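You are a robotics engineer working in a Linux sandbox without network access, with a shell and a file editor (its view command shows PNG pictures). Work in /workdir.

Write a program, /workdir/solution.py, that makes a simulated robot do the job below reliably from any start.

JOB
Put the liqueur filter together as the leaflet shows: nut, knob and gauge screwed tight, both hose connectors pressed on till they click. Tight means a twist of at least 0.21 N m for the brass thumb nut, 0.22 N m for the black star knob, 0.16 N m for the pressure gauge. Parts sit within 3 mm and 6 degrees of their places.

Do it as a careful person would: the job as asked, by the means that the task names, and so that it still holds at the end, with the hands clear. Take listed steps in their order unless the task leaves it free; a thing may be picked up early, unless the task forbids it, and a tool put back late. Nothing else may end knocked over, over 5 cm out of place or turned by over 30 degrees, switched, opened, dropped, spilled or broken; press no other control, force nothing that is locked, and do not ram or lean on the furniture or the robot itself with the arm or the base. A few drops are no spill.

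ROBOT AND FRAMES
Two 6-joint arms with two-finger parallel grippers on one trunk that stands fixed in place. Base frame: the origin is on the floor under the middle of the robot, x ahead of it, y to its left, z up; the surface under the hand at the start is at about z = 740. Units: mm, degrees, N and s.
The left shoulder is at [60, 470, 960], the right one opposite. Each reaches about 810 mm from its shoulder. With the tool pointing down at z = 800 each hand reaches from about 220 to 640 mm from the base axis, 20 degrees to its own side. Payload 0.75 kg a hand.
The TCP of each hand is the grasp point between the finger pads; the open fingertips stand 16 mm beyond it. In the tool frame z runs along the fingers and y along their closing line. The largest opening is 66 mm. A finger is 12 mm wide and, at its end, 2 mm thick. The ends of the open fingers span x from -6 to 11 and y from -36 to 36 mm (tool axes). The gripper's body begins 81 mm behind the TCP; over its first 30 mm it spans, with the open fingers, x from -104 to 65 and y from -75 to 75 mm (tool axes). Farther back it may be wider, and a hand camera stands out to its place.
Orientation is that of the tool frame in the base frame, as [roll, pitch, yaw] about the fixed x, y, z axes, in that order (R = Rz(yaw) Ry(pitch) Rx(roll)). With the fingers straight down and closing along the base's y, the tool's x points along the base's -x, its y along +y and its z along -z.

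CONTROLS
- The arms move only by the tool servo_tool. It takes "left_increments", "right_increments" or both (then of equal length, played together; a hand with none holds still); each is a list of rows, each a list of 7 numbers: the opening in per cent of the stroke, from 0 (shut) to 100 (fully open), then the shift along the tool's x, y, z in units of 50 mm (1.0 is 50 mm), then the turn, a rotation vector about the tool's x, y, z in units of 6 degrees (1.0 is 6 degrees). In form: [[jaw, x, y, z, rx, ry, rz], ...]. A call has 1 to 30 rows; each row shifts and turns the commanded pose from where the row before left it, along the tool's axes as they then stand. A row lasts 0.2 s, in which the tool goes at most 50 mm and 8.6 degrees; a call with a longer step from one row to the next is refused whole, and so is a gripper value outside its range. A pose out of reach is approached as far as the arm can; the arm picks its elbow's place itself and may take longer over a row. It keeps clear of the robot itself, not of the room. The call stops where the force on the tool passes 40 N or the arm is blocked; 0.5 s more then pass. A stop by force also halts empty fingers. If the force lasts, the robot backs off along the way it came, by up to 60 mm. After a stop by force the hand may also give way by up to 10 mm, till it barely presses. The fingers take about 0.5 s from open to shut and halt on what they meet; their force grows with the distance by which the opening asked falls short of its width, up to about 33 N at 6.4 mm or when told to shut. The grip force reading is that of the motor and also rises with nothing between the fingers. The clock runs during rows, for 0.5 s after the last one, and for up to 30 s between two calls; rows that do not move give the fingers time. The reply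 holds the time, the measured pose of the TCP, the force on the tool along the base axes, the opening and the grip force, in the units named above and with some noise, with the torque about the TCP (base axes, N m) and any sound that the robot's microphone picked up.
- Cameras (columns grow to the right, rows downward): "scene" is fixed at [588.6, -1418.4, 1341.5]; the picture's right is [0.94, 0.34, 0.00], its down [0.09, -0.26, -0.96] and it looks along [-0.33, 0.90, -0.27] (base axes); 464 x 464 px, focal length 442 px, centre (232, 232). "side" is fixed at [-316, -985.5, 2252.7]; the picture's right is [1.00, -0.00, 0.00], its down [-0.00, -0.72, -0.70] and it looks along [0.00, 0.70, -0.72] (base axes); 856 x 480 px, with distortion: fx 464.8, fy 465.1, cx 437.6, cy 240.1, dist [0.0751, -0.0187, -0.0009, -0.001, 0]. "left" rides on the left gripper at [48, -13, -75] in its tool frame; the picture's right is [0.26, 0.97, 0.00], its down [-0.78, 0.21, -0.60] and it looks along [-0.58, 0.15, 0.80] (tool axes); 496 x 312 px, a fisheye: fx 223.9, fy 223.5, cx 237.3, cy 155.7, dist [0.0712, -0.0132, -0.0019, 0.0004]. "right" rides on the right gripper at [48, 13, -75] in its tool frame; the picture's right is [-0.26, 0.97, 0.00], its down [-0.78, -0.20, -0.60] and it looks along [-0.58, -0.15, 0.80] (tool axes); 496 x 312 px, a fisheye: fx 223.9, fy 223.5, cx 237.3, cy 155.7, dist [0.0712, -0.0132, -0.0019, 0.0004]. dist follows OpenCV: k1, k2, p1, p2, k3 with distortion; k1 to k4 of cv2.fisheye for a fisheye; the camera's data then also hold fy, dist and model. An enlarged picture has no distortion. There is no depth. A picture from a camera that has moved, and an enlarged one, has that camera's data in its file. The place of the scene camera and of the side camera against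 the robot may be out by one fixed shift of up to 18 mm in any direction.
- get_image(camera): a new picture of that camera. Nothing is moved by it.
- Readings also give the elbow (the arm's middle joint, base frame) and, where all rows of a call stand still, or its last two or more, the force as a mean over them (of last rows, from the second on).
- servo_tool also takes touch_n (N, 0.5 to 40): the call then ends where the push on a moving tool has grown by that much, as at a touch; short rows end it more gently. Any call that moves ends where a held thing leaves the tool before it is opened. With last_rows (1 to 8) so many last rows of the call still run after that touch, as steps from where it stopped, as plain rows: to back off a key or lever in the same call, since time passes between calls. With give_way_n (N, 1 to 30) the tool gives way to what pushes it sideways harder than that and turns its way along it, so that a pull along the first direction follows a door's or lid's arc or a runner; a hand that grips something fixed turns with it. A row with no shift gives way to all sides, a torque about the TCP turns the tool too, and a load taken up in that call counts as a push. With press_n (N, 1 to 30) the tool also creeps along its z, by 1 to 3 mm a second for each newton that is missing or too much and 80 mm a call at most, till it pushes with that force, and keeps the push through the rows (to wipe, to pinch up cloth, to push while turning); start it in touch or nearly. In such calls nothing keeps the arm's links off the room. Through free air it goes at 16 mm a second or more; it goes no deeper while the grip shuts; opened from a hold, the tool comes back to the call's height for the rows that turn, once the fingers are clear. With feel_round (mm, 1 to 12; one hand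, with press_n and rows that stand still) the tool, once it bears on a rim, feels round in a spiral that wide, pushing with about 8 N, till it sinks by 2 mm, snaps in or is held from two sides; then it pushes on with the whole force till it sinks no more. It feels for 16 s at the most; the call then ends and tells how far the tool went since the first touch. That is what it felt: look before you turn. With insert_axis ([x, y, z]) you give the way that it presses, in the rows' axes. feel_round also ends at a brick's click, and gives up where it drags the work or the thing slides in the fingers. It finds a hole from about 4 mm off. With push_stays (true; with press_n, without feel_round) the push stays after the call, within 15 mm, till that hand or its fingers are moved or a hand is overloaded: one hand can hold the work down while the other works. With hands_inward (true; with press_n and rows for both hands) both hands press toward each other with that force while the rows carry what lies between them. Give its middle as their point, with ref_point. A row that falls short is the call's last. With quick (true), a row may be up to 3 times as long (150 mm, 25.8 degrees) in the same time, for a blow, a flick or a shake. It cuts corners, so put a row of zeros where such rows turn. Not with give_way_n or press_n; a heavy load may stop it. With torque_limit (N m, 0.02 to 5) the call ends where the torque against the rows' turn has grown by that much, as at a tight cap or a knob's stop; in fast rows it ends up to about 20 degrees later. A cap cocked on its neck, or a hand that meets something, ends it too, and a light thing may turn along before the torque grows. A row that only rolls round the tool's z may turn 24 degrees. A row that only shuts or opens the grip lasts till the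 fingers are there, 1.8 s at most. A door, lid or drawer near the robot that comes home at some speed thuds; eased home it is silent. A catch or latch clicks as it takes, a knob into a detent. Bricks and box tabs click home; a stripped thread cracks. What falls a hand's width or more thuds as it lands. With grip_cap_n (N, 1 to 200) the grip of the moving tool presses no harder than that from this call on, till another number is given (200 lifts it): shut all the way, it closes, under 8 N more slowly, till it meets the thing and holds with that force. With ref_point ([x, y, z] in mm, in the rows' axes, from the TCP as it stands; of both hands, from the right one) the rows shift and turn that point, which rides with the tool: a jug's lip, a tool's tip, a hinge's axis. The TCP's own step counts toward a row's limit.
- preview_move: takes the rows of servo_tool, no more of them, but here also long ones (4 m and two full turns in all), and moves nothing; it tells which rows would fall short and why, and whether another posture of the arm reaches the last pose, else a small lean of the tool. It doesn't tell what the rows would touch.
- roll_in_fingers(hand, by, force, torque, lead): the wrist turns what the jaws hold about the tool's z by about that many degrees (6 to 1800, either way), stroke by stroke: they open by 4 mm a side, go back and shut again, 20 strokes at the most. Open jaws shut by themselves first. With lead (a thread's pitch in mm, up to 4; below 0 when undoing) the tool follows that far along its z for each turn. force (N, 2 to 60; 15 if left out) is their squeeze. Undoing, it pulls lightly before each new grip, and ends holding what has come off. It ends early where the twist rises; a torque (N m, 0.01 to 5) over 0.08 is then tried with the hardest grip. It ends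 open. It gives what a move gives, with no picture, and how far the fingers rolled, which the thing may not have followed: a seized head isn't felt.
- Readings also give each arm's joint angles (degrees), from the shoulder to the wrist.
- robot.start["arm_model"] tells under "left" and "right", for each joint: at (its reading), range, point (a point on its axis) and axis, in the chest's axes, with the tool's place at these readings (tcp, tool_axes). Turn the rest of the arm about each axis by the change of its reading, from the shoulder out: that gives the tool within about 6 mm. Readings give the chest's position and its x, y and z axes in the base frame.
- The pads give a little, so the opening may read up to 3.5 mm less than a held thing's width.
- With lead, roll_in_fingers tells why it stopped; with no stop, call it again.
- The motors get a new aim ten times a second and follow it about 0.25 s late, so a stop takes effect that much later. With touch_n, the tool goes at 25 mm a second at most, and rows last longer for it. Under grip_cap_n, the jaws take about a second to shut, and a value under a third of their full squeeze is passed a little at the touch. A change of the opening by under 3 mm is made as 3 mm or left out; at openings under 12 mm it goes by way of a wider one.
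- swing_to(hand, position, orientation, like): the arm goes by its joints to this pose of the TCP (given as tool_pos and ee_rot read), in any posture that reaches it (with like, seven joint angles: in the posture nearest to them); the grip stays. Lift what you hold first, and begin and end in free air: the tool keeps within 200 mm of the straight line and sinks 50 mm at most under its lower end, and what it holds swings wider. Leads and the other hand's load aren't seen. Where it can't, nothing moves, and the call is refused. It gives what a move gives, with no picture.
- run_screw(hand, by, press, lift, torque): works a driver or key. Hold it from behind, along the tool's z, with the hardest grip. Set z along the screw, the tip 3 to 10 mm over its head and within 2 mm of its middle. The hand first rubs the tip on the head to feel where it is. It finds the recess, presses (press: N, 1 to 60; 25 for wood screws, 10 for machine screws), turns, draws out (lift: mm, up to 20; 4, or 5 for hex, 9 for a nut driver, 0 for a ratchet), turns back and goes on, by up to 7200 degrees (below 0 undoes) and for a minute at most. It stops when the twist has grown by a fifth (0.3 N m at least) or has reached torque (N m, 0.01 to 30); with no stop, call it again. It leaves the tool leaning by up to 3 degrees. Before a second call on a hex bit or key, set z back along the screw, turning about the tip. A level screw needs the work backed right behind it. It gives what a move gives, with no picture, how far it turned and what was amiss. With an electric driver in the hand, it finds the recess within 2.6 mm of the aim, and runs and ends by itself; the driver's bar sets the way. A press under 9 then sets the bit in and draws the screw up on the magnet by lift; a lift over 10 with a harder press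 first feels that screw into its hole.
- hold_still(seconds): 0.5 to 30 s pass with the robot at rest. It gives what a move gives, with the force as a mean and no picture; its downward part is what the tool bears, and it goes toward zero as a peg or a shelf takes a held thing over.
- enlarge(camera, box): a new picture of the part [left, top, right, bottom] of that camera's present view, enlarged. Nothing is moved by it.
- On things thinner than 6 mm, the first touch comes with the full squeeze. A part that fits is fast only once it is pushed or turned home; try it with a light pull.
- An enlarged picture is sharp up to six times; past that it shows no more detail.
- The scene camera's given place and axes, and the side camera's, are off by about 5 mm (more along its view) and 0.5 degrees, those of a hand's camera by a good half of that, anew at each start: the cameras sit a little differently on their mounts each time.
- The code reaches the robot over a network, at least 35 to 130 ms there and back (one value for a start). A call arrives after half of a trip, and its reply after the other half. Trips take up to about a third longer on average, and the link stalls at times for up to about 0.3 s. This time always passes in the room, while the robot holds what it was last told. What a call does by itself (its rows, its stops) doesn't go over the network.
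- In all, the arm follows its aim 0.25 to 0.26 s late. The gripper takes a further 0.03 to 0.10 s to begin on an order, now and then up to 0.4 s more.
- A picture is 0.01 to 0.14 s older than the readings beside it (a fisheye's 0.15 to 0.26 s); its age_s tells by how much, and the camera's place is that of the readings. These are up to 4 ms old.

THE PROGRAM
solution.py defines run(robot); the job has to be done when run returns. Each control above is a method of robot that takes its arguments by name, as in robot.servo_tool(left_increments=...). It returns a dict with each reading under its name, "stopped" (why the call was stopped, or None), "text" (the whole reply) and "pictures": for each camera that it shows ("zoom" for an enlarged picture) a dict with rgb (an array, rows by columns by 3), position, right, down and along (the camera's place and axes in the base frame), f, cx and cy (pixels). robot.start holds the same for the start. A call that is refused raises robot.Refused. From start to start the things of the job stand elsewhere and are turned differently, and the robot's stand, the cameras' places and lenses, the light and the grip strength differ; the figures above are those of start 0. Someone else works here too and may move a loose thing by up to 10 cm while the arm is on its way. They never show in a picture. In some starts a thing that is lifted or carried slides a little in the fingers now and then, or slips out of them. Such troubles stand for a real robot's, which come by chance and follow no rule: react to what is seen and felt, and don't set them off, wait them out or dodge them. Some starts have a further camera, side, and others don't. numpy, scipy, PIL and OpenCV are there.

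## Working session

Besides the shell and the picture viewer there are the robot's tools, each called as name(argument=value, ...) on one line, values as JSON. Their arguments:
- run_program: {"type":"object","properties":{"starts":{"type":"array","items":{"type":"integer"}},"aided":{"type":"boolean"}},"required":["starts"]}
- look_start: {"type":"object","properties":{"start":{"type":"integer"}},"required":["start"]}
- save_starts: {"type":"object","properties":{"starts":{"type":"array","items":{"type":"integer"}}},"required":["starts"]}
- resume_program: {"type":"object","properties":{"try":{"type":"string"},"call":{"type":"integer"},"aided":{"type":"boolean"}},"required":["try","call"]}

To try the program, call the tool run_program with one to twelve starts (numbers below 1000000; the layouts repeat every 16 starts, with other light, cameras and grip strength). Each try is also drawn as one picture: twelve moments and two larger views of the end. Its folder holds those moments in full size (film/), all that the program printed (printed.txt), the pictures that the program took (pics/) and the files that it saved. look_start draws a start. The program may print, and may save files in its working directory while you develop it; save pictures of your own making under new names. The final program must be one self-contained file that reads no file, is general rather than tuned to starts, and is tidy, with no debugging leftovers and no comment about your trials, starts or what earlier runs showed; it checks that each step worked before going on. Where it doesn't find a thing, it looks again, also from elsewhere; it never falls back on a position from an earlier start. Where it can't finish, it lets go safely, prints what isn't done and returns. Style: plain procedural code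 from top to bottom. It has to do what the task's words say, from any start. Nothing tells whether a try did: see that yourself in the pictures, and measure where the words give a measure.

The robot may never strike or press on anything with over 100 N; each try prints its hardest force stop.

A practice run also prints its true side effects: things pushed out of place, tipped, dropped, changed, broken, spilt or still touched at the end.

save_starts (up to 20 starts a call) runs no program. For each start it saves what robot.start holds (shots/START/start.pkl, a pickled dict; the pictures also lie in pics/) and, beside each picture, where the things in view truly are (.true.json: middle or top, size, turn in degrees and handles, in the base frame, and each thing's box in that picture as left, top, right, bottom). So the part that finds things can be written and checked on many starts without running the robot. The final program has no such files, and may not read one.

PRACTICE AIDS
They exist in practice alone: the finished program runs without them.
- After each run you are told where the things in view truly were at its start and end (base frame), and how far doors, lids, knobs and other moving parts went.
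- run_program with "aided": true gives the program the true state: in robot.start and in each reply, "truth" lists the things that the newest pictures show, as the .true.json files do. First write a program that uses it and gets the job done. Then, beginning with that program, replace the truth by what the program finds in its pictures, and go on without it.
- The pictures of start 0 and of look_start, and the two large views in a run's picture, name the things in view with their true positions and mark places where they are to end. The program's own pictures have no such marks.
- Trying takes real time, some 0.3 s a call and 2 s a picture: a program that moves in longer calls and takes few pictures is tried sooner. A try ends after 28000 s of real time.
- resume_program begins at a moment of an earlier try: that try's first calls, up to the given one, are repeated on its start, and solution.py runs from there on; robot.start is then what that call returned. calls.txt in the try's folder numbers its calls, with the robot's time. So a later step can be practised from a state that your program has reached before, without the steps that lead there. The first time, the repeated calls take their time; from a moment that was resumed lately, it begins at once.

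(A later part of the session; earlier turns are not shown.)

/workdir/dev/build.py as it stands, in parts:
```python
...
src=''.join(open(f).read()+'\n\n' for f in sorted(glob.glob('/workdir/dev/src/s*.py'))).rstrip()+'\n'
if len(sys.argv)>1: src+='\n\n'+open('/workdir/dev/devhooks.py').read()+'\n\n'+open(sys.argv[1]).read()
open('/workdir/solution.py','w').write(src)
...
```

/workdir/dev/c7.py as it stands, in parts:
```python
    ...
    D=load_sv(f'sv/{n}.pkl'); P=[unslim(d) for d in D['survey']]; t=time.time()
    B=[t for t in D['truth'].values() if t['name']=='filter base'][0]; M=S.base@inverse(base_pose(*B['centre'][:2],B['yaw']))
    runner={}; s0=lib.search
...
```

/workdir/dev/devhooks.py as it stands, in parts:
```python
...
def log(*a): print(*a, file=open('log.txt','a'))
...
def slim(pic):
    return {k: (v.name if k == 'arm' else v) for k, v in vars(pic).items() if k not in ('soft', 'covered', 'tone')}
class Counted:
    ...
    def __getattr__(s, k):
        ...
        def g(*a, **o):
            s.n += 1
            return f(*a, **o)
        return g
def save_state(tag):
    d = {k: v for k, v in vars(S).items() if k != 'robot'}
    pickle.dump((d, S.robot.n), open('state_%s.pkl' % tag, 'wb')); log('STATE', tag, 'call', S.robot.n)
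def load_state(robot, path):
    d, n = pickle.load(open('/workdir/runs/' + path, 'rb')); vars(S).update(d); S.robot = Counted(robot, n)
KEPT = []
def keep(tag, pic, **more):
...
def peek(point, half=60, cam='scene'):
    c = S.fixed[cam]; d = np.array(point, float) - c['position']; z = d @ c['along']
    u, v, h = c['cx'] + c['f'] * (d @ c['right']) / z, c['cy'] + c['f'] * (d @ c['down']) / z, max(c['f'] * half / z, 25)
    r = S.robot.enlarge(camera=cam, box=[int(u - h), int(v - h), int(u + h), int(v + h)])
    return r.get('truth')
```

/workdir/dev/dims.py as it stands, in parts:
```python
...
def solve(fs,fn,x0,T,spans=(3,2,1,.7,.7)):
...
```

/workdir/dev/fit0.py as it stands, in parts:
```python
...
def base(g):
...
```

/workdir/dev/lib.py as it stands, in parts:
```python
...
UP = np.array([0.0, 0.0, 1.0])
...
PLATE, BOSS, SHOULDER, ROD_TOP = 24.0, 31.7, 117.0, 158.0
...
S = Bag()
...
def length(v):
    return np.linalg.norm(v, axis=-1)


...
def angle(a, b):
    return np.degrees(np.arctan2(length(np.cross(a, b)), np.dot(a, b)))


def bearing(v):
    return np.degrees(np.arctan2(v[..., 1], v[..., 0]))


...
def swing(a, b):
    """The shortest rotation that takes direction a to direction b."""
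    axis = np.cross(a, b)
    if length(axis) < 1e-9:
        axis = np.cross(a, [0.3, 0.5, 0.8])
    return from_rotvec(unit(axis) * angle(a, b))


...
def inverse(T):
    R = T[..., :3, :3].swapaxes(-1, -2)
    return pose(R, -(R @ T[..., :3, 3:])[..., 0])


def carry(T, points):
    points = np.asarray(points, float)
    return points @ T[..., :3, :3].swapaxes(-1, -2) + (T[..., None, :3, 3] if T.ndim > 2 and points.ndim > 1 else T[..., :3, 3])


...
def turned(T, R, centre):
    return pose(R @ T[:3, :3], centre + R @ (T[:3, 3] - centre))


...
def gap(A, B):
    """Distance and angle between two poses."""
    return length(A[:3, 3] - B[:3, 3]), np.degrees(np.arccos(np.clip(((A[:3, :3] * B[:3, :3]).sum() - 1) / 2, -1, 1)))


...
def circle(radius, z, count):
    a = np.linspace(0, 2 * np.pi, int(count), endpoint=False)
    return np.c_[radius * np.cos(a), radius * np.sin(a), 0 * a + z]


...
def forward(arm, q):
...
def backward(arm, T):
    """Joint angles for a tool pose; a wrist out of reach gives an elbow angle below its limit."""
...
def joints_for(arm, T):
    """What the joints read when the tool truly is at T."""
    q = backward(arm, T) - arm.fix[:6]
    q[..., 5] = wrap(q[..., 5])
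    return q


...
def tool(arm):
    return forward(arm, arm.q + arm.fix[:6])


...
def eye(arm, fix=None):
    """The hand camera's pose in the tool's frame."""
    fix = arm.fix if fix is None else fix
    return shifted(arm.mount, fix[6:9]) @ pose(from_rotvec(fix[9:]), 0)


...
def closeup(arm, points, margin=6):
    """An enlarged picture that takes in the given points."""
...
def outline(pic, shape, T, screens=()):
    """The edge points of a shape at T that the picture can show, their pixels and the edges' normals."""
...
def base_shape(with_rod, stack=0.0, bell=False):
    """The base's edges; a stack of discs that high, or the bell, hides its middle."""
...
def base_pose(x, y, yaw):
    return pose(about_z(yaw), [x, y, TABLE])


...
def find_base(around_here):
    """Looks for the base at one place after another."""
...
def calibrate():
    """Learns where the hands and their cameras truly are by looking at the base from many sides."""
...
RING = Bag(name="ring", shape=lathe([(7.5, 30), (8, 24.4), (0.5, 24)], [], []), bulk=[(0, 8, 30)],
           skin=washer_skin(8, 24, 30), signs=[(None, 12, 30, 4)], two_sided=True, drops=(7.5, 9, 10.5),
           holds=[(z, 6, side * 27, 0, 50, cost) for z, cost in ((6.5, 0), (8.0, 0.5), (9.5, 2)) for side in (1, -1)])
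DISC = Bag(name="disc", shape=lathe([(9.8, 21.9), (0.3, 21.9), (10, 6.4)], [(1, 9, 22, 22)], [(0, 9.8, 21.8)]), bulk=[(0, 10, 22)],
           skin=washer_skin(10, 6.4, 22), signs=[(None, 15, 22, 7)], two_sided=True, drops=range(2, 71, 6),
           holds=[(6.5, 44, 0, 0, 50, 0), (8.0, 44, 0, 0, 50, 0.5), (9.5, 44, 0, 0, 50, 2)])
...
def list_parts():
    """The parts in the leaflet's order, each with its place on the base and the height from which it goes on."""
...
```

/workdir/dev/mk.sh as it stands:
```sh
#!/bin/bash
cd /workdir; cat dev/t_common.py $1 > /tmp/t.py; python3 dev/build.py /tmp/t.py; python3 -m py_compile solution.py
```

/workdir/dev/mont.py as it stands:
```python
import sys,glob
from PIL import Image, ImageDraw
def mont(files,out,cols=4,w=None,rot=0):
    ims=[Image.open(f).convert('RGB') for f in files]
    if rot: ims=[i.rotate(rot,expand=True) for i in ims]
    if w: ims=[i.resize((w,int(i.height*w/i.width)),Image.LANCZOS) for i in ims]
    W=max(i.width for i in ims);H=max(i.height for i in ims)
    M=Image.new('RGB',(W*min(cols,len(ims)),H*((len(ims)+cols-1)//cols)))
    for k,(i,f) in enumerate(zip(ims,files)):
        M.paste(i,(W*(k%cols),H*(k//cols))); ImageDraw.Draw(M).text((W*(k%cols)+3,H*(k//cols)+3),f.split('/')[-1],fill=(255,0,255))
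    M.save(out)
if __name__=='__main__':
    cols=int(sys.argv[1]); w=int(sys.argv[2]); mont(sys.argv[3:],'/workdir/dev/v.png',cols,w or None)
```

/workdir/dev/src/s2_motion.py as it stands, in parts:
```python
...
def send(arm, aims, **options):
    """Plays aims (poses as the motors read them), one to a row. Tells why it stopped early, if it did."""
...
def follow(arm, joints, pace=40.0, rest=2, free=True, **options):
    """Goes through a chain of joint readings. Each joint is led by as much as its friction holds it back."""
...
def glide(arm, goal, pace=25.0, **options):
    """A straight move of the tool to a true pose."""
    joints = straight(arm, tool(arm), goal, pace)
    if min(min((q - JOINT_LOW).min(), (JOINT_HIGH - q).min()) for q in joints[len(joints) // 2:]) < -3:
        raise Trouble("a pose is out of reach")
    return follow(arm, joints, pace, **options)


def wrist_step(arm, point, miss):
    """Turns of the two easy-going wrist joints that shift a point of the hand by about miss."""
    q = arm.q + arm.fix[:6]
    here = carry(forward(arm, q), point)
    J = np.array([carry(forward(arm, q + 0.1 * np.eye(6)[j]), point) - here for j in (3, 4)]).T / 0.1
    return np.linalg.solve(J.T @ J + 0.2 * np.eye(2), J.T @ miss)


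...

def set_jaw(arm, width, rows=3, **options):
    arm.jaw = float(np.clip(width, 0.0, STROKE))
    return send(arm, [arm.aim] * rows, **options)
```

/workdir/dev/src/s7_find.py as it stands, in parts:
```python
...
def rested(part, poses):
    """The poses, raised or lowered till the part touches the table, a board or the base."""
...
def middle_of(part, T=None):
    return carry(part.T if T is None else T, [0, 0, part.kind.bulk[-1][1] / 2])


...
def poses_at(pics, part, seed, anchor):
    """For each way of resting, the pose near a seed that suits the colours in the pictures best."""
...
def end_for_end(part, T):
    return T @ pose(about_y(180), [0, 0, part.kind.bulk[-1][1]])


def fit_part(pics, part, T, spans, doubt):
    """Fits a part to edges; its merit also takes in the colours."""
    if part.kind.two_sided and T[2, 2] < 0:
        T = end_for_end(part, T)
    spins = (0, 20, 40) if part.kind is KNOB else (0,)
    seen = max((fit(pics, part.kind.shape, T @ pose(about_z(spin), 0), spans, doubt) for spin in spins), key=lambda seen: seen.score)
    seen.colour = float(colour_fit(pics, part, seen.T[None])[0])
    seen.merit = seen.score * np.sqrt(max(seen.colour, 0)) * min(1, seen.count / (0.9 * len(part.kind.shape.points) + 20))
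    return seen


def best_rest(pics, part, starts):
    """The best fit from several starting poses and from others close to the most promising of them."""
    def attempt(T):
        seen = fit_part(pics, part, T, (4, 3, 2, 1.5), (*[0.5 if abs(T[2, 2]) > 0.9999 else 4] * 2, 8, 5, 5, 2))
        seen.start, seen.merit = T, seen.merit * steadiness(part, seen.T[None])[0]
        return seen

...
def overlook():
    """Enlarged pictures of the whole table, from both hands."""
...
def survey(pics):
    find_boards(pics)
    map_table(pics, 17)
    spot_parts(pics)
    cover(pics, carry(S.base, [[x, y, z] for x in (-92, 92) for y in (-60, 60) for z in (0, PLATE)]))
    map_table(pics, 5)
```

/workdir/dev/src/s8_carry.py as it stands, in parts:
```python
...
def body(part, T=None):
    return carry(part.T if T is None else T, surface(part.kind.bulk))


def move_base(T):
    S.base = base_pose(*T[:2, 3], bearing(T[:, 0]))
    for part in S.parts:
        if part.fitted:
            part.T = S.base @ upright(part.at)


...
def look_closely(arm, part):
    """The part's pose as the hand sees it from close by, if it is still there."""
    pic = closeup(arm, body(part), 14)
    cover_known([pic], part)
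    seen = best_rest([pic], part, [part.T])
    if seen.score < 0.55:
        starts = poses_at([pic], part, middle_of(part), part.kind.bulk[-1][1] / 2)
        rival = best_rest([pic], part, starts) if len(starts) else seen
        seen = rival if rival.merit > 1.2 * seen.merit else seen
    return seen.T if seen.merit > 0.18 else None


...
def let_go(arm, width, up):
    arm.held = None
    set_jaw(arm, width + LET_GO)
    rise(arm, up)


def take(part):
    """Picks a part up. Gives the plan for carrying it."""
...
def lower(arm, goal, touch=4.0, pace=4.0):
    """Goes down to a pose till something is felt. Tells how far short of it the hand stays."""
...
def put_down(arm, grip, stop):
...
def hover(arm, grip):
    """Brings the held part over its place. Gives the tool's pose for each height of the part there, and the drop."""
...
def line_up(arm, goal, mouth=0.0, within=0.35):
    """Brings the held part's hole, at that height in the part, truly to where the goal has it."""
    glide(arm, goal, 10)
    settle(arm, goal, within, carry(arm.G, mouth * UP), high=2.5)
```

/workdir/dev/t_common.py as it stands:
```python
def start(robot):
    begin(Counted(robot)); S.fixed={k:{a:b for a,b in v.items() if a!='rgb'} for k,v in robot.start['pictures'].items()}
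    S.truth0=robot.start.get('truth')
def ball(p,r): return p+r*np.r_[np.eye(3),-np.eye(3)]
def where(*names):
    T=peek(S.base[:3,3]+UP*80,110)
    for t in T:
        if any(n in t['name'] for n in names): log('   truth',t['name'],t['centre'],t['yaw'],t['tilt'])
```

```bash
cd /workdir; python3 - <<'E'
s=open('dev/src/s2_motion.py').read()
a=s.index('def wrist_step'); b=s.index('def set_jaw')
s=s[:a]+'''def wrist_step(arm, point, miss, axis):
    """Turns of the two easy-going wrist joints that shift a point of the hand by about miss, as seen along an axis."""
    q = arm.q + arm.fix[:6]
    here = carry(forward(arm, q), point)
    across = np.eye(3) - 0.9 * np.outer(axis, axis)
    J = across @ np.array([carry(forward(arm, q + 0.1 * np.eye(6)[j]), point) - here for j in (3, 4)]).T / 0.1
    return np.linalg.solve(J.T @ J + 0.2 * np.eye(2), J.T @ across @ miss)


def settle(arm, goal, within=0.6, point=(0, 0, 10), high=1.5, axis=None):
    """Brings a point of the hand to its goal: by the whole arm while far off, then across an axis by the wrist alone."""
    axis = goal[:3, 2] if axis is None else axis
    for k in range(7):
        miss = carry(goal, point) - carry(tool(arm), point)
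        along, across = abs(miss @ axis), length(np.cross(miss, axis))
        if k < 4 and (along > high or across > 2.5 or gap(goal, tool(arm))[1] > 1.3):
            follow(arm, [joints_for(arm, goal)], rest=2)
        elif across > within:
            q = backward(arm, arm.aim)
            q[3:5] += wrist_step(arm, point, miss, axis)
            send(arm, [forward(arm, q)] * 2)
        else:
            return


'''+s[b:]
open('dev/src/s2_motion.py','w').write(s)
s=open('dev/src/s8_carry.py').read()
s=s.replace("settle(arm, goal, within, carry(arm.G, mouth * UP), high=2.5)","settle(arm, goal, within, carry(arm.G, mouth * UP), 2.0, UP)")
open('dev/src/s8_carry.py','w').write(s)
E
cat >> dev/devhooks.py <<'E'
import sys as _sys
def _chain():
    f=_sys._getframe(2); names=[]
    while f and len(names)<4:
        n=f.f_code.co_name
        if n not in ('follow','w','run','<module>'): names.append(n)
        if n=='run': break
        f=f.f_back
    return '<'.join(names[:3])
def truth_of(part,near):
    c=[t for t in (S.reply.get('truth') or []) if t['name']==part.name]
    return min(c,key=lambda t:length(t['centre']-near)) if c else None
def trace():
    G=globals(); s0=send
    def w(arm,aims,**o):
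        r=s0(arm,aims,**o); R=S.reply; T=tool(arm)
        more={k:v for k,v in R.items() if not k.startswith(('left','right','chest')) and k not in ('t','stopped','text','pictures','truth','arm_model')}
        loc=carry(inverse(S.base),(T@arm.G if arm.held else T)[:3,3]) if S.base is not None else T[:3,3]
        log(f"  {S.robot.n} {R['t']:.0f}s {arm.name[0]} {_chain()} r{len(aims)} {'P' if arm.held else 'T'}{loc.round(1)} F{arm.force.round(0)} Tz{arm.torque@T[:3,2]:.2f} w{arm.width}",r or '',more or '')
        return r
    G['send']=w
    c0=closeup
    def c(arm,points,margin=6):
        p=c0(arm,points,margin); S.last=p; S.tr=S.robot.last.get('truth') or []; S.lastn=S.robot.n; return p
    G['closeup']=c
    def wrap_(name,after):
        f0=G[name]
        def w(*a,**k):
            r=f0(*a,**k); after(r,*a); return r
        G[name]=w
    def err(part,T):
        c=[t for t in S.tr if t['name']==part.name]; B=[t for t in S.tr if t['name']=='filter base']
        if not c: return ''
        t=min(c,key=lambda t:length(t['centre']-middle_of(part,T))); out=f"err{(middle_of(part,T)-t['centre']).round(1)} tilt {angle(T[:3,2],UP):.1f}/{t['tilt']}"
        if B: out+=f" true on base {carry(inverse(base_pose(*B[0]['centre'][:2],B[0]['yaw'])),t['centre']).round(1)}"
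        return out
    def shot(tag,shape,T):
        p=S.last; im=np.ascontiguousarray(np.clip(p.rgb*1.2,0,255).astype(np.uint8))
        if T is not None:
            for u in outline(p,shape,T)[1]: cv2.circle(im,(int((u[0]-.5)*16),int((u[1]-.5)*16)),12,(0,255,0),-1,cv2.LINE_AA,4)
        cv2.imwrite('o%04d_%s.jpg'%(S.lastn,tag),im[...,::-1])
    G['shot']=shot; G['err']=err
    f0=fit_part; best=[0,0,0]
    def fp(*a):
        r=f0(*a)
        if best[2]!=S.robot.n: best[:]=0,0,S.robot.n
        if r.merit>best[0]: best[:2]=r.merit,r.score
        return r
    G['fit_part']=fp; G['BEST']=best
    def a1(r,arm,part): log(f'LOOK {part.name} m{best[0]:.2f} s{best[1]:.2f}', 'GONE' if r is None else f'moved{(middle_of(part,r)-middle_of(part)).round(1)} '+err(part,r)); shot('look',part.kind.shape,r)
    wrap_('look_closely',a1)
    def a2(r,arm): log(f'HAND {r} m{best[0]:.2f} s{best[1]:.2f} G{middle_of(arm.held,arm.G).round(1)} ax{arm.G[:3,2].round(3)}',err(arm.held,tool(arm)@arm.G)); shot('hand',arm.held.kind.shape,arm.G)
    wrap_('look_in_hand',a2)
    def a3(r,arm):
        B=[t for t in S.tr if t['name']=='filter base']
        log('BASE',None if r is None else (r[:3,3].round(1),round(bearing(r[:,0]),1),r[:2,2].round(3)),B and (B[0]['centre'],B[0]['yaw'])); shot('base',base_shape(True,S.stack,S.bell_on),r)
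    wrap_('sight_base',a3)
    def a4(r,part,*a): log(f"PLAN {part.name} {r.grip.arm.name} lean {r.grip.lean} z{r.grip.z} open {r.ways[0].opening} cost {r.cost:.1f} stop {None if r.stop is None else (r.stop[:3,3].round(),r.stop[:3,2].round(1))}")
    wrap_('plan_carry',a4)
E
python3 - <<'E'
s=open('/workdir/dev/devhooks.py').read()
s=s.replace("            return f(*a, **o)\n","            s.last = f(*a, **o)\n            return s.last\n")
s=s.replace("if k != 'robot'}","if k not in ('robot', 'last')}")
s=s.replace("vars(S).update(d); S.robot = Counted(robot, n)","""vars(S).update(d); S.robot = Counted(robot, n)
    for p, q in zip(S.parts, list_parts()): p.kind, p.place, p.hover = q.kind, q.place, q.hover""")
open('/workdir/dev/devhooks.py','w').write(s)
E
cat >> dev/t_common.py <<'E'
def prepare(robot):
    start(robot); find_base([(430,0),(430,130),(430,-130)]); calibrate(); survey(overlook())
    log('SURVEY',S.reply['t'],[(p.colour,None if p.T is None else tuple(middle_of(p).round().tolist())) for p in S.parts]); save_state('sv'); trace()
def true_on_base(part):
    T=peek(S.base[:3,3]+UP*80,110) or []; B=[t for t in T if t['name']=='filter base']; c=[t for t in T if t['name']==part.name]
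    if B and c:
        M=inverse(base_pose(*B[0]['centre'][:2],B[0]['yaw'])); t=min(c,key=lambda t:length(carry(M,t['centre'])-part.place-UP*5))
        log('TRUE',part.name,(carry(M,t['centre'])-UP*part.kind.bulk[-1][1]/2).round(1),'tilt',t['tilt'],'yaw',t['yaw'],'base',B[0]['centre'],B[0]['yaw'])
    else: log('TRUE',part.name,'not seen')
def fetch(part):
    while True:
        plan=take(part); arm=plan.grip.arm
        if plan.stop is None: return plan.grip,hover(arm,plan.grip)
        put_down(arm,plan.grip,plan.stop)
def placed(part,z=None):
    part.fitted=True; part.at=part.place.copy()
    if z is not None: part.at[2]=z
    move_base(S.base)
def do_washer(part):
    grip,site=fetch(part); arm=grip.arm; z=part.place[2]+site.drop
    if part.kind is RING:
        glide(arm,site.at(z+14),15); line_up(arm,site.at(z+5))
        lower(arm,site.at(z),3,2)
    else:
        line_up(arm,site.at(ROD_TOP+5),within=.8); lower(arm,site.at(SHOULDER+5)); line_up(arm,site.at(SHOULDER+4))
        log('short',lower(arm,site.at(z)))
    true_on_base(part)
    placed(part); let_go(arm,grip.width,part.hover-z); true_on_base(part)
    if part.kind is DISC: S.stack+=10
    p=closeup(arm,body(part),14); shot('after',part.kind.shape,part.T)
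E
cat > dev/t_a.py <<'E'
def run(robot):
    prepare(robot)
    for part in S.parts[:8]:
        try: do_washer(part)
        except Trouble as e: log('TROUBLE',part.name,e); print('trouble',part.name,e); break
    save_state('discs'); print('t',S.reply['t'])
E
dev/mk.sh dev/t_a.py
```

```text
(no output)
```

run_program(starts=[32,33,36,39], aided=true)

```text
start 32: the program crashed; ended at 123 s after 97 calls; force stops 0; side effects: filter seal is still touched; picture: runs/016_start32/film.png
truly, at the start (base frame, mm): filter base middle [442.0, 110.0, 819.0], turned -10.0 degrees; red seal ring middle [324.0, 448.0, 748.0], turned 87.0 degrees; blue spacer disc middle [445.0, 523.0, 745.0], turned 116.0 degrees; brown filter pad middle [481.0, 295.0, 754.0], turned -131.0 degrees; blue spacer disc middle [608.0, 257.0, 752.0], turned -98.0 degrees; yellow filter pad middle [560.0, 365.0, 754.0], turned -90.0 degrees; blue spacer disc middle [502.0, 365.0, 754.0], turned -94.0 degrees; white filter pad middle [432.0, 449.0, 754.0], turned -176.0 degrees; blue spacer disc middle [404.0, 347.0, 754.0], turned 118.0 degrees; clear filter bell middle [553.0, -46.0, 804.0], turned 84.0 degrees; brass thumb nut middle [345.0, -177.0, 752.0], turned -72.0 degrees; black star knob middle [415.0, -275.0, 750.0], turned -96.0 degrees; pressure gauge middle [462.0, -86.0, 765.0], turned -40.0 degrees; red hose connector middle [415.0, -155.0, 760.0], turned 19.0 degrees; blue hose connector middle [558.0, -124.0, 760.0], turned -167.0 degrees; fittings board middle [478.0, -125.0, 749.0], turned -90.0 degrees
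truly, at the end (base frame, mm): filter base middle [442.0, 110.0, 819.0], turned -10.0 degrees; red seal ring middle [326.0, 448.0, 803.0], turned 84.0 degrees; blue spacer disc middle [445.0, 523.0, 745.0], turned 116.0 degrees; brown filter pad middle [481.0, 295.0, 754.0], turned -131.0 degrees; blue spacer disc middle [608.0, 257.0, 752.0], turned -98.0 degrees; yellow filter pad middle [560.0, 365.0, 754.0], turned -90.0 degrees; blue spacer disc middle [502.0, 365.0, 754.0], turned -94.0 degrees; white filter pad middle [432.0, 449.0, 754.0], turned -176.0 degrees; blue spacer disc middle [404.0, 347.0, 754.0], turned 118.0 degrees; clear filter bell middle [553.0, -46.0, 804.0], turned 84.0 degrees; brass thumb nut middle [345.0, -177.0, 752.0], turned -72.0 degrees; black star knob middle [415.0, -275.0, 750.0], turned -96.0 degrees; pressure gauge middle [462.0, -86.0, 765.0], turned -40.0 degrees; red hose connector middle [415.0, -155.0, 760.0], turned 19.0 degrees; blue hose connector middle [558.0, -124.0, 760.0], turned -167.0 degrees; disc board middle [478.0, 365.0, 744.0], turned -90.0 degrees
Traceback (most recent call last):
  File "solution.py", line 1711, in run
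    try: do_washer(part)
         ~~~~~~~~~^^^^^^
  File "solution.py", line 1697, in do_washer
    grip,site=fetch(part); arm=grip.arm; z=part.place[2]+site.drop
                                                         ^^^^^^^^^
AttributeError: 'NoneType' object has no attribute 'drop'

start 33: the program crashed; ended at 143 s after 111 calls; force stops 0; side effects: filter seal is still touched; picture: runs/016_start33/film.png
truly, at the start (base frame, mm): filter base middle [426.0, -145.0, 819.0], turned 33.0 degrees; red seal ring middle [396.0, 115.0, 753.0], turned -90.0 degrees; blue spacer disc middle [519.0, 185.0, 754.0], turned 167.0 degrees; brown filter pad middle [478.0, 35.0, 754.0], turned -90.0 degrees; blue spacer disc middle [547.0, 10.0, 754.0], turned -62.0 degrees; yellow filter pad middle [538.0, 118.0, 754.0], turned -2.0 degrees; blue spacer disc middle [478.0, 115.0, 754.0], turned -90.0 degrees; white filter pad middle [539.0, 280.0, 745.0], turned -28.0 degrees; blue spacer disc middle [379.0, 0.0, 754.0], turned -57.0 degrees; clear filter bell middle [529.0, -371.0, 804.0], turned -44.0 degrees; brass thumb nut middle [342.0, -356.0, 752.0], turned -83.0 degrees; black star knob middle [429.0, -508.0, 750.0], turned 62.0 degrees; pressure gauge middle [413.0, -265.0, 760.0], turned -179.0 degrees; red hose connector middle [424.0, -388.0, 760.0], turned -38.0 degrees; blue hose connector middle [474.0, -235.0, 751.0], turned -66.0 degrees; fittings board middle [478.0, -375.0, 749.0], turned -90.0 degrees
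truly, at the end (base frame, mm): filter base middle [426.0, -145.0, 819.0], turned 33.0 degrees; red seal ring middle [392.0, 112.0, 799.0], turned -91.0 degrees; blue spacer disc middle [519.0, 185.0, 754.0], turned 167.0 degrees; brown filter pad middle [478.0, 35.0, 754.0], turned -90.0 degrees; blue spacer disc middle [547.0, 10.0, 754.0], turned -63.0 degrees; yellow filter pad middle [538.0, 118.0, 754.0], turned -2.0 degrees; blue spacer disc middle [478.0, 115.0, 754.0], turned -90.0 degrees; white filter pad middle [539.0, 280.0, 745.0], turned -28.0 degrees; blue spacer disc middle [379.0, 0.0, 754.0], turned -58.0 degrees; clear filter bell middle [529.0, -371.0, 804.0], turned -44.0 degrees; brass thumb nut middle [342.0, -356.0, 752.0], turned -83.0 degrees; black star knob middle [429.0, -508.0, 750.0], turned 62.0 degrees; pressure gauge middle [413.0, -265.0, 760.0], turned -179.0 degrees; red hose connector middle [424.0, -388.0, 760.0], turned -38.0 degrees; blue hose connector middle [474.0, -235.0, 751.0], turned -66.0 degrees; disc board middle [478.0, 115.0, 744.0], turned -90.0 degrees
Traceback (most recent call last):
  File "solution.py", line 1711, in run
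    try: do_washer(part)
         ~~~~~~~~~^^^^^^
  File "solution.py", line 1697, in do_washer
    grip,site=fetch(part); arm=grip.arm; z=part.place[2]+site.drop
                                                         ^^^^^^^^^
AttributeError: 'NoneType' object has no attribute 'drop'

start 36: the program crashed; ended at 128 s after 99 calls; force stops 0; side effects: filter seal is still touched; picture: runs/016_start36/film.png
truly, at the start (base frame, mm): filter base middle [451.0, -35.0, 819.0], turned -100.0 degrees; red seal ring middle [380.0, 208.0, 753.0], turned -91.0 degrees; blue spacer disc middle [525.0, 344.0, 751.0], turned -57.0 degrees; brown filter pad middle [470.0, 112.0, 754.0], turned 151.0 degrees; blue spacer disc middle [608.0, 109.0, 752.0], turned 132.0 degrees; yellow filter pad middle [531.0, 211.0, 754.0], turned -92.0 degrees; blue spacer disc middle [453.0, 211.0, 754.0], turned -15.0 degrees; white filter pad middle [424.0, 391.0, 745.0], turned 72.0 degrees; blue spacer disc middle [372.0, 119.0, 754.0], turned -155.0 degrees; clear filter bell middle [545.0, -86.0, 768.0], turned -27.0 degrees; brass thumb nut middle [369.0, -218.0, 755.0], turned 179.0 degrees; black star knob middle [402.0, -370.0, 755.0], turned 62.0 degrees; pressure gauge middle [592.0, -343.0, 765.0], turned 2.0 degrees; red hose connector middle [455.0, -285.0, 760.0], turned -23.0 degrees; blue hose connector middle [403.0, -266.0, 760.0], turned 94.0 degrees; fittings board middle [478.0, -275.0, 749.0], turned -90.0 degrees
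truly, at the end (base frame, mm): filter base middle [451.0, -35.0, 819.0], turned -100.0 degrees; red seal ring middle [378.0, 207.0, 804.0], turned -89.0 degrees; blue spacer disc middle [525.0, 344.0, 751.0], turned -57.0 degrees; brown filter pad middle [470.0, 112.0, 754.0], turned 151.0 degrees; blue spacer disc middle [608.0, 109.0, 752.0], turned 132.0 degrees; yellow filter pad middle [531.0, 211.0, 754.0], turned -92.0 degrees; blue spacer disc middle [453.0, 211.0, 754.0], turned -15.0 degrees; white filter pad middle [424.0, 391.0, 745.0], turned 72.0 degrees; blue spacer disc middle [372.0, 119.0, 754.0], turned -155.0 degrees; clear filter bell middle [545.0, -86.0, 768.0], turned -27.0 degrees; brass thumb nut middle [369.0, -218.0, 755.0], turned 179.0 degrees; black star knob middle [402.0, -370.0, 755.0], turned 62.0 degrees; pressure gauge middle [592.0, -343.0, 765.0], turned 2.0 degrees; red hose connector middle [455.0, -285.0, 760.0], turned -23.0 degrees; blue hose connector middle [403.0, -266.0, 760.0], turned 94.0 degrees; disc board middle [478.0, 215.0, 744.0], turned -90.0 degrees
Traceback (most recent call last):
  File "solution.py", line 1711, in run
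    try: do_washer(part)
         ~~~~~~~~~^^^^^^
  File "solution.py", line 1697, in do_washer
    grip,site=fetch(part); arm=grip.arm; z=part.place[2]+site.drop
                                                         ^^^^^^^^^
AttributeError: 'NoneType' object has no attribute 'drop'

start 39: the program crashed; ended at 136 s after 102 calls; force stops 0; side effects: filter seal is still touched; picture: runs/016_start39/film.png
truly, at the start (base frame, mm): filter base middle [374.0, 16.0, 819.0], turned 63.0 degrees; red seal ring middle [368.0, 318.0, 753.0], turned 92.0 degrees; blue spacer disc middle [450.0, 445.0, 745.0], turned 85.0 degrees; brown filter pad middle [492.0, 241.0, 754.0], turned -63.0 degrees; blue spacer disc middle [575.0, 137.0, 752.0], turned -38.0 degrees; yellow filter pad middle [562.0, 291.0, 754.0], turned -75.0 degrees; blue spacer disc middle [343.0, 415.0, 745.0], turned -116.0 degrees; white filter pad middle [566.0, 374.0, 754.0], turned -107.0 degrees; blue spacer disc middle [401.0, 226.0, 754.0], turned -73.0 degrees; clear filter bell middle [575.0, -187.0, 804.0], turned -84.0 degrees; brass thumb nut middle [348.0, -299.0, 753.0], turned 105.0 degrees; black star knob middle [451.0, -354.0, 750.0], turned 154.0 degrees; pressure gauge middle [490.0, -259.0, 765.0], turned 110.0 degrees; red hose connector middle [386.0, -159.0, 760.0], turned -66.0 degrees; blue hose connector middle [432.0, -134.0, 753.0], turned -178.0 degrees; disc board middle [478.0, 265.0, 744.0], turned -90.0 degrees
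truly, at the end (base frame, mm): filter base middle [374.0, 16.0, 819.0], turned 63.0 degrees; red seal ring middle [365.0, 318.0, 808.0], turned 94.0 degrees; blue spacer disc middle [450.0, 445.0, 745.0], turned 85.0 degrees; brown filter pad middle [492.0, 241.0, 754.0], turned -63.0 degrees; blue spacer disc middle [575.0, 137.0, 752.0], turned -38.0 degrees; yellow filter pad middle [562.0, 291.0, 754.0], turned -75.0 degrees; blue spacer disc middle [343.0, 415.0, 745.0], turned -116.0 degrees; white filter pad middle [566.0, 374.0, 754.0], turned -107.0 degrees; blue spacer disc middle [401.0, 226.0, 754.0], turned -73.0 degrees; clear filter bell middle [575.0, -187.0, 804.0], turned -84.0 degrees; brass thumb nut middle [348.0, -299.0, 753.0], turned 105.0 degrees; black star knob middle [451.0, -354.0, 750.0], turned 154.0 degrees; pressure gauge middle [490.0, -259.0, 765.0], turned 110.0 degrees; red hose connector middle [386.0, -159.0, 760.0], turned -66.0 degrees; blue hose connector middle [432.0, -134.0, 753.0], turned -178.0 degrees; disc board middle [478.0, 265.0, 744.0], turned -90.0 degrees
Traceback (most recent call last):
  File "solution.py", line 1711, in run
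    try: do_washer(part)
         ~~~~~~~~~^^^^^^
  File "solution.py", line 1697, in do_washer
    grip,site=fetch(part); arm=grip.arm; z=part.place[2]+site.drop
                                                         ^^^^^^^^^
AttributeError: 'NoneType' object has no attribute 'drop'
```

```bash
cd /workdir/runs; cut -c1-190 016_start32/log.txt | tail -n +2; grep -hE "^(LOOK|HAND|PLAN)" 016_start3[369]/log.txt; python3 ../dev/mont.py 4 340 016_start3*/o*.jpg
```

```text
STATE sv call 89
PLAN red seal ring left lean -40.0 z6.5 open 26 cost 5.4 stop None
  90 114s l travel<take<fetch r9 T[-131.6  297.5   75.5] F[-3.  0.  0.] Tz-0.02 w26.0  
LOOK red seal ring m0.49 s0.62 moved[-0.5 -0.6 -0.7] err[ 4.8  4.2 -0.1] tilt 12.0/9 true on base [-174.9  312.4    8. ]
  92 116s l glide<take<fetch r5 T[-155.9  292.    35.5] F[ 1. -0.  1.] Tz0.01 w26.0  
  93 118s l glide<take<fetch r5 T[-162.1  288.8   22. ] F[0. 0. 1.] Tz-0.04 w26.0  
  94 120s l set_jaw<take<fetch r4 T[-162.5  289.    21.8] F[0. 0. 2.] Tz-0.06 w4.0  
  95 121s l glide<take<fetch r6 P[-176.1  312.2   15.6] F[ 2.  0. -2.] Tz0.06 w4.0  
  96 123s l glide<rise<take r6 P[-175.5  313.4   58.6] F[-0.  0. -2.] Tz0.06 w4.0  
HAND True m0.20 s0.48 G[-1.1 26.7 15.3] ax[-0.58  0.01  0.81] err[ 5.5  5.1 -2. ] tilt 172.2/9 true on base [-172.9  312.7   63. ]
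PLAN red seal ring right lean -40.0 z8.0 open 26 cost 8.4 stop None
LOOK red seal ring m0.54 s0.64 moved[-0.1 -0.2 -3.7] err[-1.9  0.8 -3.5] tilt 0.1/0 true on base [116.4 234.4  13. ]
HAND True m0.22 s0.48 G[-0.8 26.6 14.2] ax[-0.61  0.01  0.79] err[-2.1 -0.3 -4.8] tilt 178.4/2 true on base [111.5 234.1  59. ]
PLAN red seal ring left lean -40.0 z8.0 open 26 cost 8.4 stop None
LOOK red seal ring m0.62 s0.78 moved[-1.   0.9 -2.3] err[-2.9  3.6 -2.2] tilt 0.3/0 true on base [-227.  -112.1   13. ]
HAND True m0.17 s0.41 G[ 0.1 26.3 17.4] ax[-0.69 -0.01  0.72] err[-3.1  3.7 -0.7] tilt 176.2/4 true on base [-225.6 -113.9   64. ]
PLAN red seal ring left lean -40.0 z8.0 open 26 cost 8.1 stop None
LOOK red seal ring m0.67 s0.81 moved[ 0.4  1.8 -0.9] err[ 1.1 -1.9 -0.8] tilt 1.6/0 true on base [266.4 142.5  13. ]
HAND True m0.16 s0.32 G[ -1.6 -26.9  13.9] ax[-0.76  0.01  0.65] err[ 0.8 -2.2  0.4] tilt 170.6/1 true on base [265.  145.1  68. ]
```

View /workdir/dev/v.png

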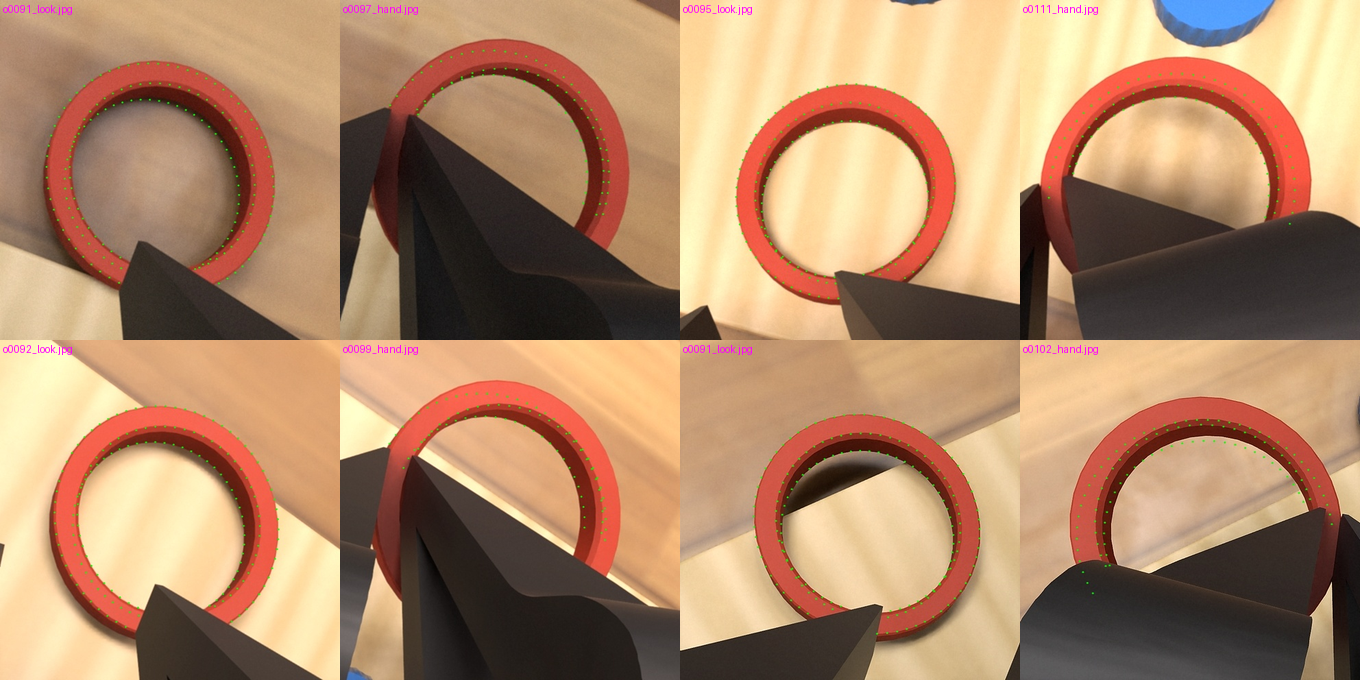

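```bash
cd /workdir; ls runs/016_start32/pics | tail -4; df -h . | tail -1; python3 - <<'E'
s=open('dev/src/s7_find.py').read()
s=s.replace('''    if part.kind.two_sided and T[2, 2] < 0:
        T = end_for_end(part, T)
''','')
s=s.replace('''        seen = fit_part(pics, part, T, (4, 3, 2, 1.5), (*[0.5 if abs(T[2, 2]) > 0.9999 else 4] * 2, 8, 5, 5, 2))
''','''        T = end_for_end(part, T) if part.kind.two_sided and T[2, 2] < 0 else T
        level = abs(T[2, 2]) > 0.9999
        seen = fit_part(pics, part, T, (4, 3, 2, 1.5), (*[0.5 if level else 4] * 2, 8, 5, 5, 2 if len(pics) > 1 else 0.15 if level else 0.4))
''')
open('dev/src/s7_find.py','w').write(s)
s=open('dev/src/s8_carry.py').read()
s=s.replace('''    seen = best_rest([pic], part, [part.T])
    if seen.score < 0.55:
        starts = poses_at([pic], part, middle_of(part), part.kind.bulk[-1][1] / 2)
        rival = best_rest([pic], part, starts) if len(starts) else seen
        seen = rival if rival.merit > 1.2 * seen.merit else seen
''','''    level = turned(part.T, swing(part.T[:3, 2], UP), middle_of(part))
    seen = best_rest([pic], part, rested(part, (level if angle(part.T[:3, 2], UP) < 4 else part.T)[None]))
    if seen.score < 0.6:
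        starts = poses_at([pic], part, middle_of(part), part.kind.bulk[-1][1] / 2)
        rival = best_rest([pic], part, starts) if len(starts) else seen
        seen = rival if rival.merit > 1.2 * seen.merit else seen
''')
open('dev/src/s8_carry.py','w').write(s)
s=open('dev/devhooks.py').read()
s=s.replace("""        cv2.imwrite('o%04d_%s.jpg'%(S.lastn,tag),im[...,::-1])""","""        cv2.imwrite('o%04d_%s.jpg'%(S.lastn,tag),im[...,::-1])
        pickle.dump(dict(pic=dict(slim(p),rgb=cv2.imencode('.png',p.rgb)[1]),arm=dict(vars(p.arm),open_view=None,held=p.arm.held and S.parts.index(p.arm.held) if 0 else None),T=T,truth=S.tr,base=S.base,boards=S.boards,stack=S.stack,bell=S.bell_on,
            parts=[q.T for q in S.parts],held=[k for k,q in enumerate(S.parts) if q is p.arm.held]),open('o%04d_%s.p'%(S.lastn,tag),'wb'))""")
open('dev/devhooks.py','w').write(s)
E
cat > dev/t_a.py <<'E'
def run(robot):
    prepare(robot)
    for part in S.parts[:8]:
        try: do_washer(part)
        except Exception as e:
            import traceback; log('TROUBLE',part.name,traceback.format_exc()); print('trouble',part.name,e); break
    save_state('discs'); print('t',S.reply['t'])
E
dev/mk.sh dev/t_a.py
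```

```text
106_zoom.json
106_zoom.png
113_zoom.json
113_zoom.png
/dev/vda        252G  4.4G   77G   6% /
```

run_program(starts=[32,33,36,39], aided=true)

```text
start 32: the program ran to its end; ended at 136 s after 100 calls; force stops 0; side effects: filter seal is still touched; picture: runs/017_start32/film.png
truly, at the start (base frame, mm): filter base middle [442.0, 110.0, 819.0], turned -10.0 degrees; red seal ring middle [324.0, 448.0, 748.0], turned 87.0 degrees; blue spacer disc middle [445.0, 523.0, 745.0], turned 116.0 degrees; brown filter pad middle [481.0, 295.0, 754.0], turned -131.0 degrees; blue spacer disc middle [608.0, 257.0, 752.0], turned -98.0 degrees; yellow filter pad middle [560.0, 365.0, 754.0], turned -90.0 degrees; blue spacer disc middle [502.0, 365.0, 754.0], turned -94.0 degrees; white filter pad middle [432.0, 449.0, 754.0], turned -176.0 degrees; blue spacer disc middle [404.0, 347.0, 754.0], turned 118.0 degrees; clear filter bell middle [553.0, -46.0, 804.0], turned 84.0 degrees; brass thumb nut middle [345.0, -177.0, 752.0], turned -72.0 degrees; black star knob middle [415.0, -275.0, 750.0], turned -96.0 degrees; pressure gauge middle [462.0, -86.0, 765.0], turned -40.0 degrees; red hose connector middle [415.0, -155.0, 760.0], turned 19.0 degrees; blue hose connector middle [558.0, -124.0, 760.0], turned -167.0 degrees; fittings board middle [478.0, -125.0, 749.0], turned -90.0 degrees
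truly, at the end (base frame, mm): filter base middle [442.0, 110.0, 819.0], turned -10.0 degrees; red seal ring middle [443.0, 110.0, 914.0], turned -63.0 degrees; blue spacer disc middle [445.0, 523.0, 745.0], turned 116.0 degrees; brown filter pad middle [481.0, 295.0, 754.0], turned -131.0 degrees; blue spacer disc middle [608.0, 257.0, 752.0], turned -98.0 degrees; yellow filter pad middle [560.0, 365.0, 754.0], turned -90.0 degrees; blue spacer disc middle [502.0, 365.0, 754.0], turned -94.0 degrees; white filter pad middle [432.0, 449.0, 754.0], turned -176.0 degrees; blue spacer disc middle [404.0, 347.0, 754.0], turned 118.0 degrees; clear filter bell middle [553.0, -46.0, 804.0], turned 84.0 degrees; brass thumb nut middle [345.0, -177.0, 752.0], turned -72.0 degrees; black star knob middle [415.0, -275.0, 750.0], turned -96.0 degrees; pressure gauge middle [462.0, -86.0, 765.0], turned -40.0 degrees; red hose connector middle [415.0, -155.0, 760.0], turned 19.0 degrees; blue hose connector middle [558.0, -124.0, 760.0], turned -167.0 degrees; disc board middle [478.0, 365.0, 744.0], turned -90.0 degrees
trouble red seal ring the base is gone
t 135.8

start 33: the program ran to its end; ended at 144 s after 106 calls; force stops 0; side effects: none; picture: runs/017_start33/film.png
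truly, at the start (base frame, mm): filter base middle [426.0, -145.0, 819.0], turned 33.0 degrees; red seal ring middle [396.0, 115.0, 753.0], turned -90.0 degrees; blue spacer disc middle [519.0, 185.0, 754.0], turned 167.0 degrees; brown filter pad middle [478.0, 35.0, 754.0], turned -90.0 degrees; blue spacer disc middle [547.0, 10.0, 754.0], turned -62.0 degrees; yellow filter pad middle [538.0, 118.0, 754.0], turned -2.0 degrees; blue spacer disc middle [478.0, 115.0, 754.0], turned -90.0 degrees; white filter pad middle [539.0, 280.0, 745.0], turned -28.0 degrees; blue spacer disc middle [379.0, 0.0, 754.0], turned -57.0 degrees; clear filter bell middle [529.0, -371.0, 804.0], turned -44.0 degrees; brass thumb nut middle [342.0, -356.0, 752.0], turned -83.0 degrees; black star knob middle [429.0, -508.0, 750.0], turned 62.0 degrees; pressure gauge middle [413.0, -265.0, 760.0], turned -179.0 degrees; red hose connector middle [424.0, -388.0, 760.0], turned -38.0 degrees; blue hose connector middle [474.0, -235.0, 751.0], turned -66.0 degrees; fittings board middle [478.0, -375.0, 749.0], turned -90.0 degrees
truly, at the end (base frame, mm): filter base middle [426.0, -145.0, 819.0], turned 33.0 degrees; red seal ring middle [416.0, 72.0, 753.0], turned -82.0 degrees; blue spacer disc middle [519.0, 185.0, 754.0], turned 167.0 degrees; brown filter pad middle [478.0, 35.0, 754.0], turned -90.0 degrees; blue spacer disc middle [547.0, 10.0, 754.0], turned -63.0 degrees; yellow filter pad middle [538.0, 118.0, 754.0], turned -2.0 degrees; blue spacer disc middle [478.0, 115.0, 754.0], turned -90.0 degrees; white filter pad middle [539.0, 280.0, 745.0], turned -28.0 degrees; blue spacer disc middle [379.0, 0.0, 754.0], turned -58.0 degrees; clear filter bell middle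 [529.0, -371.0, 804.0], turned -44.0 degrees; brass thumb nut middle [342.0, -356.0, 752.0], turned -83.0 degrees; black star knob middle [429.0, -508.0, 750.0], turned 62.0 degrees; pressure gauge middle [413.0, -265.0, 760.0], turned -179.0 degrees; red hose connector middle [424.0, -388.0, 760.0], turned -38.0 degrees; blue hose connector middle [474.0, -235.0, 751.0], turned -66.0 degrees; disc board middle [478.0, 115.0, 744.0], turned -90.0 degrees
trouble red seal ring the base is gone
t 144.0

start 36: the program ran to its end; ended at 143 s after 103 calls; force stops 0; side effects: filter seal is still touched; picture: runs/017_start36/film.png
truly, at the start (base frame, mm): filter base middle [451.0, -35.0, 819.0], turned -100.0 degrees; red seal ring middle [380.0, 208.0, 753.0], turned -91.0 degrees; blue spacer disc middle [525.0, 344.0, 751.0], turned -57.0 degrees; brown filter pad middle [470.0, 112.0, 754.0], turned 151.0 degrees; blue spacer disc middle [608.0, 109.0, 752.0], turned 132.0 degrees; yellow filter pad middle [531.0, 211.0, 754.0], turned -92.0 degrees; blue spacer disc middle [453.0, 211.0, 754.0], turned -15.0 degrees; white filter pad middle [424.0, 391.0, 745.0], turned 72.0 degrees; blue spacer disc middle [372.0, 119.0, 754.0], turned -155.0 degrees; clear filter bell middle [545.0, -86.0, 768.0], turned -27.0 degrees; brass thumb nut middle [369.0, -218.0, 755.0], turned 179.0 degrees; black star knob middle [402.0, -370.0, 755.0], turned 62.0 degrees; pressure gauge middle [592.0, -343.0, 765.0], turned 2.0 degrees; red hose connector middle [455.0, -285.0, 760.0], turned -23.0 degrees; blue hose connector middle [403.0, -266.0, 760.0], turned 94.0 degrees; fittings board middle [478.0, -275.0, 749.0], turned -90.0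 degrees
truly, at the end (base frame, mm): filter base middle [451.0, -35.0, 819.0], turned -100.0 degrees; red seal ring middle [451.0, -35.0, 917.0], turned 75.0 degrees; blue spacer disc middle [525.0, 344.0, 751.0], turned -57.0 degrees; brown filter pad middle [470.0, 112.0, 754.0], turned 151.0 degrees; blue spacer disc middle [608.0, 109.0, 752.0], turned 132.0 degrees; yellow filter pad middle [531.0, 211.0, 754.0], turned -92.0 degrees; blue spacer disc middle [453.0, 211.0, 754.0], turned -15.0 degrees; white filter pad middle [424.0, 391.0, 745.0], turned 72.0 degrees; blue spacer disc middle [372.0, 119.0, 754.0], turned -155.0 degrees; clear filter bell middle [545.0, -86.0, 768.0], turned -27.0 degrees; brass thumb nut middle [369.0, -218.0, 755.0], turned 179.0 degrees; black star knob middle [402.0, -370.0, 755.0], turned 62.0 degrees; pressure gauge middle [592.0, -343.0, 765.0], turned 2.0 degrees; red hose connector middle [455.0, -285.0, 760.0], turned -23.0 degrees; blue hose connector middle [403.0, -266.0, 760.0], turned 94.0 degrees; disc board middle [478.0, 215.0, 744.0], turned -90.0 degrees
trouble red seal ring the base is gone
t 142.8

start 39: the program ran to its end; ended at 144 s after 104 calls; force stops 0; side effects: filter seal is still touched; picture: runs/017_start39/film.png
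truly, at the start (base frame, mm): filter base middle [374.0, 16.0, 819.0], turned 63.0 degrees; red seal ring middle [368.0, 318.0, 753.0], turned 92.0 degrees; blue spacer disc middle [450.0, 445.0, 745.0], turned 85.0 degrees; brown filter pad middle [492.0, 241.0, 754.0], turned -63.0 degrees; blue spacer disc middle [575.0, 137.0, 752.0], turned -38.0 degrees; yellow filter pad middle [562.0, 291.0, 754.0], turned -75.0 degrees; blue spacer disc middle [343.0, 415.0, 745.0], turned -116.0 degrees; white filter pad middle [566.0, 374.0, 754.0], turned -107.0 degrees; blue spacer disc middle [401.0, 226.0, 754.0], turned -73.0 degrees; clear filter bell middle [575.0, -187.0, 804.0], turned -84.0 degrees; brass thumb nut middle [348.0, -299.0, 753.0], turned 105.0 degrees; black star knob middle [451.0, -354.0, 750.0], turned 154.0 degrees; pressure gauge middle [490.0, -259.0, 765.0], turned 110.0 degrees; red hose connector middle [386.0, -159.0, 760.0], turned -66.0 degrees; blue hose connector middle [432.0, -134.0, 753.0], turned -178.0 degrees; disc board middle [478.0, 265.0, 744.0], turned -90.0 degrees
truly, at the end (base frame, mm): filter base middle [374.0, 16.0, 819.0], turned 63.0 degrees; red seal ring middle [383.0, 18.0, 913.0], turned -177.0 degrees; blue spacer disc middle [450.0, 445.0, 745.0], turned 85.0 degrees; brown filter pad middle [492.0, 241.0, 754.0], turned -63.0 degrees; blue spacer disc middle [575.0, 137.0, 752.0], turned -38.0 degrees; yellow filter pad middle [562.0, 291.0, 754.0], turned -75.0 degrees; blue spacer disc middle [343.0, 415.0, 745.0], turned -116.0 degrees; white filter pad middle [566.0, 374.0, 754.0], turned -107.0 degrees; blue spacer disc middle [401.0, 226.0, 754.0], turned -73.0 degrees; clear filter bell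 middle [575.0, -187.0, 804.0], turned -84.0 degrees; brass thumb nut middle [348.0, -299.0, 753.0], turned 105.0 degrees; black star knob middle [451.0, -354.0, 750.0], turned 154.0 degrees; pressure gauge middle [490.0, -259.0, 765.0], turned 110.0 degrees; red hose connector middle [386.0, -159.0, 760.0], turned -66.0 degrees; blue hose connector middle [432.0, -134.0, 753.0], turned -178.0 degrees; disc board middle [478.0, 265.0, 744.0], turned -90.0 degrees
trouble red seal ring the base is gone
t 144.3
```

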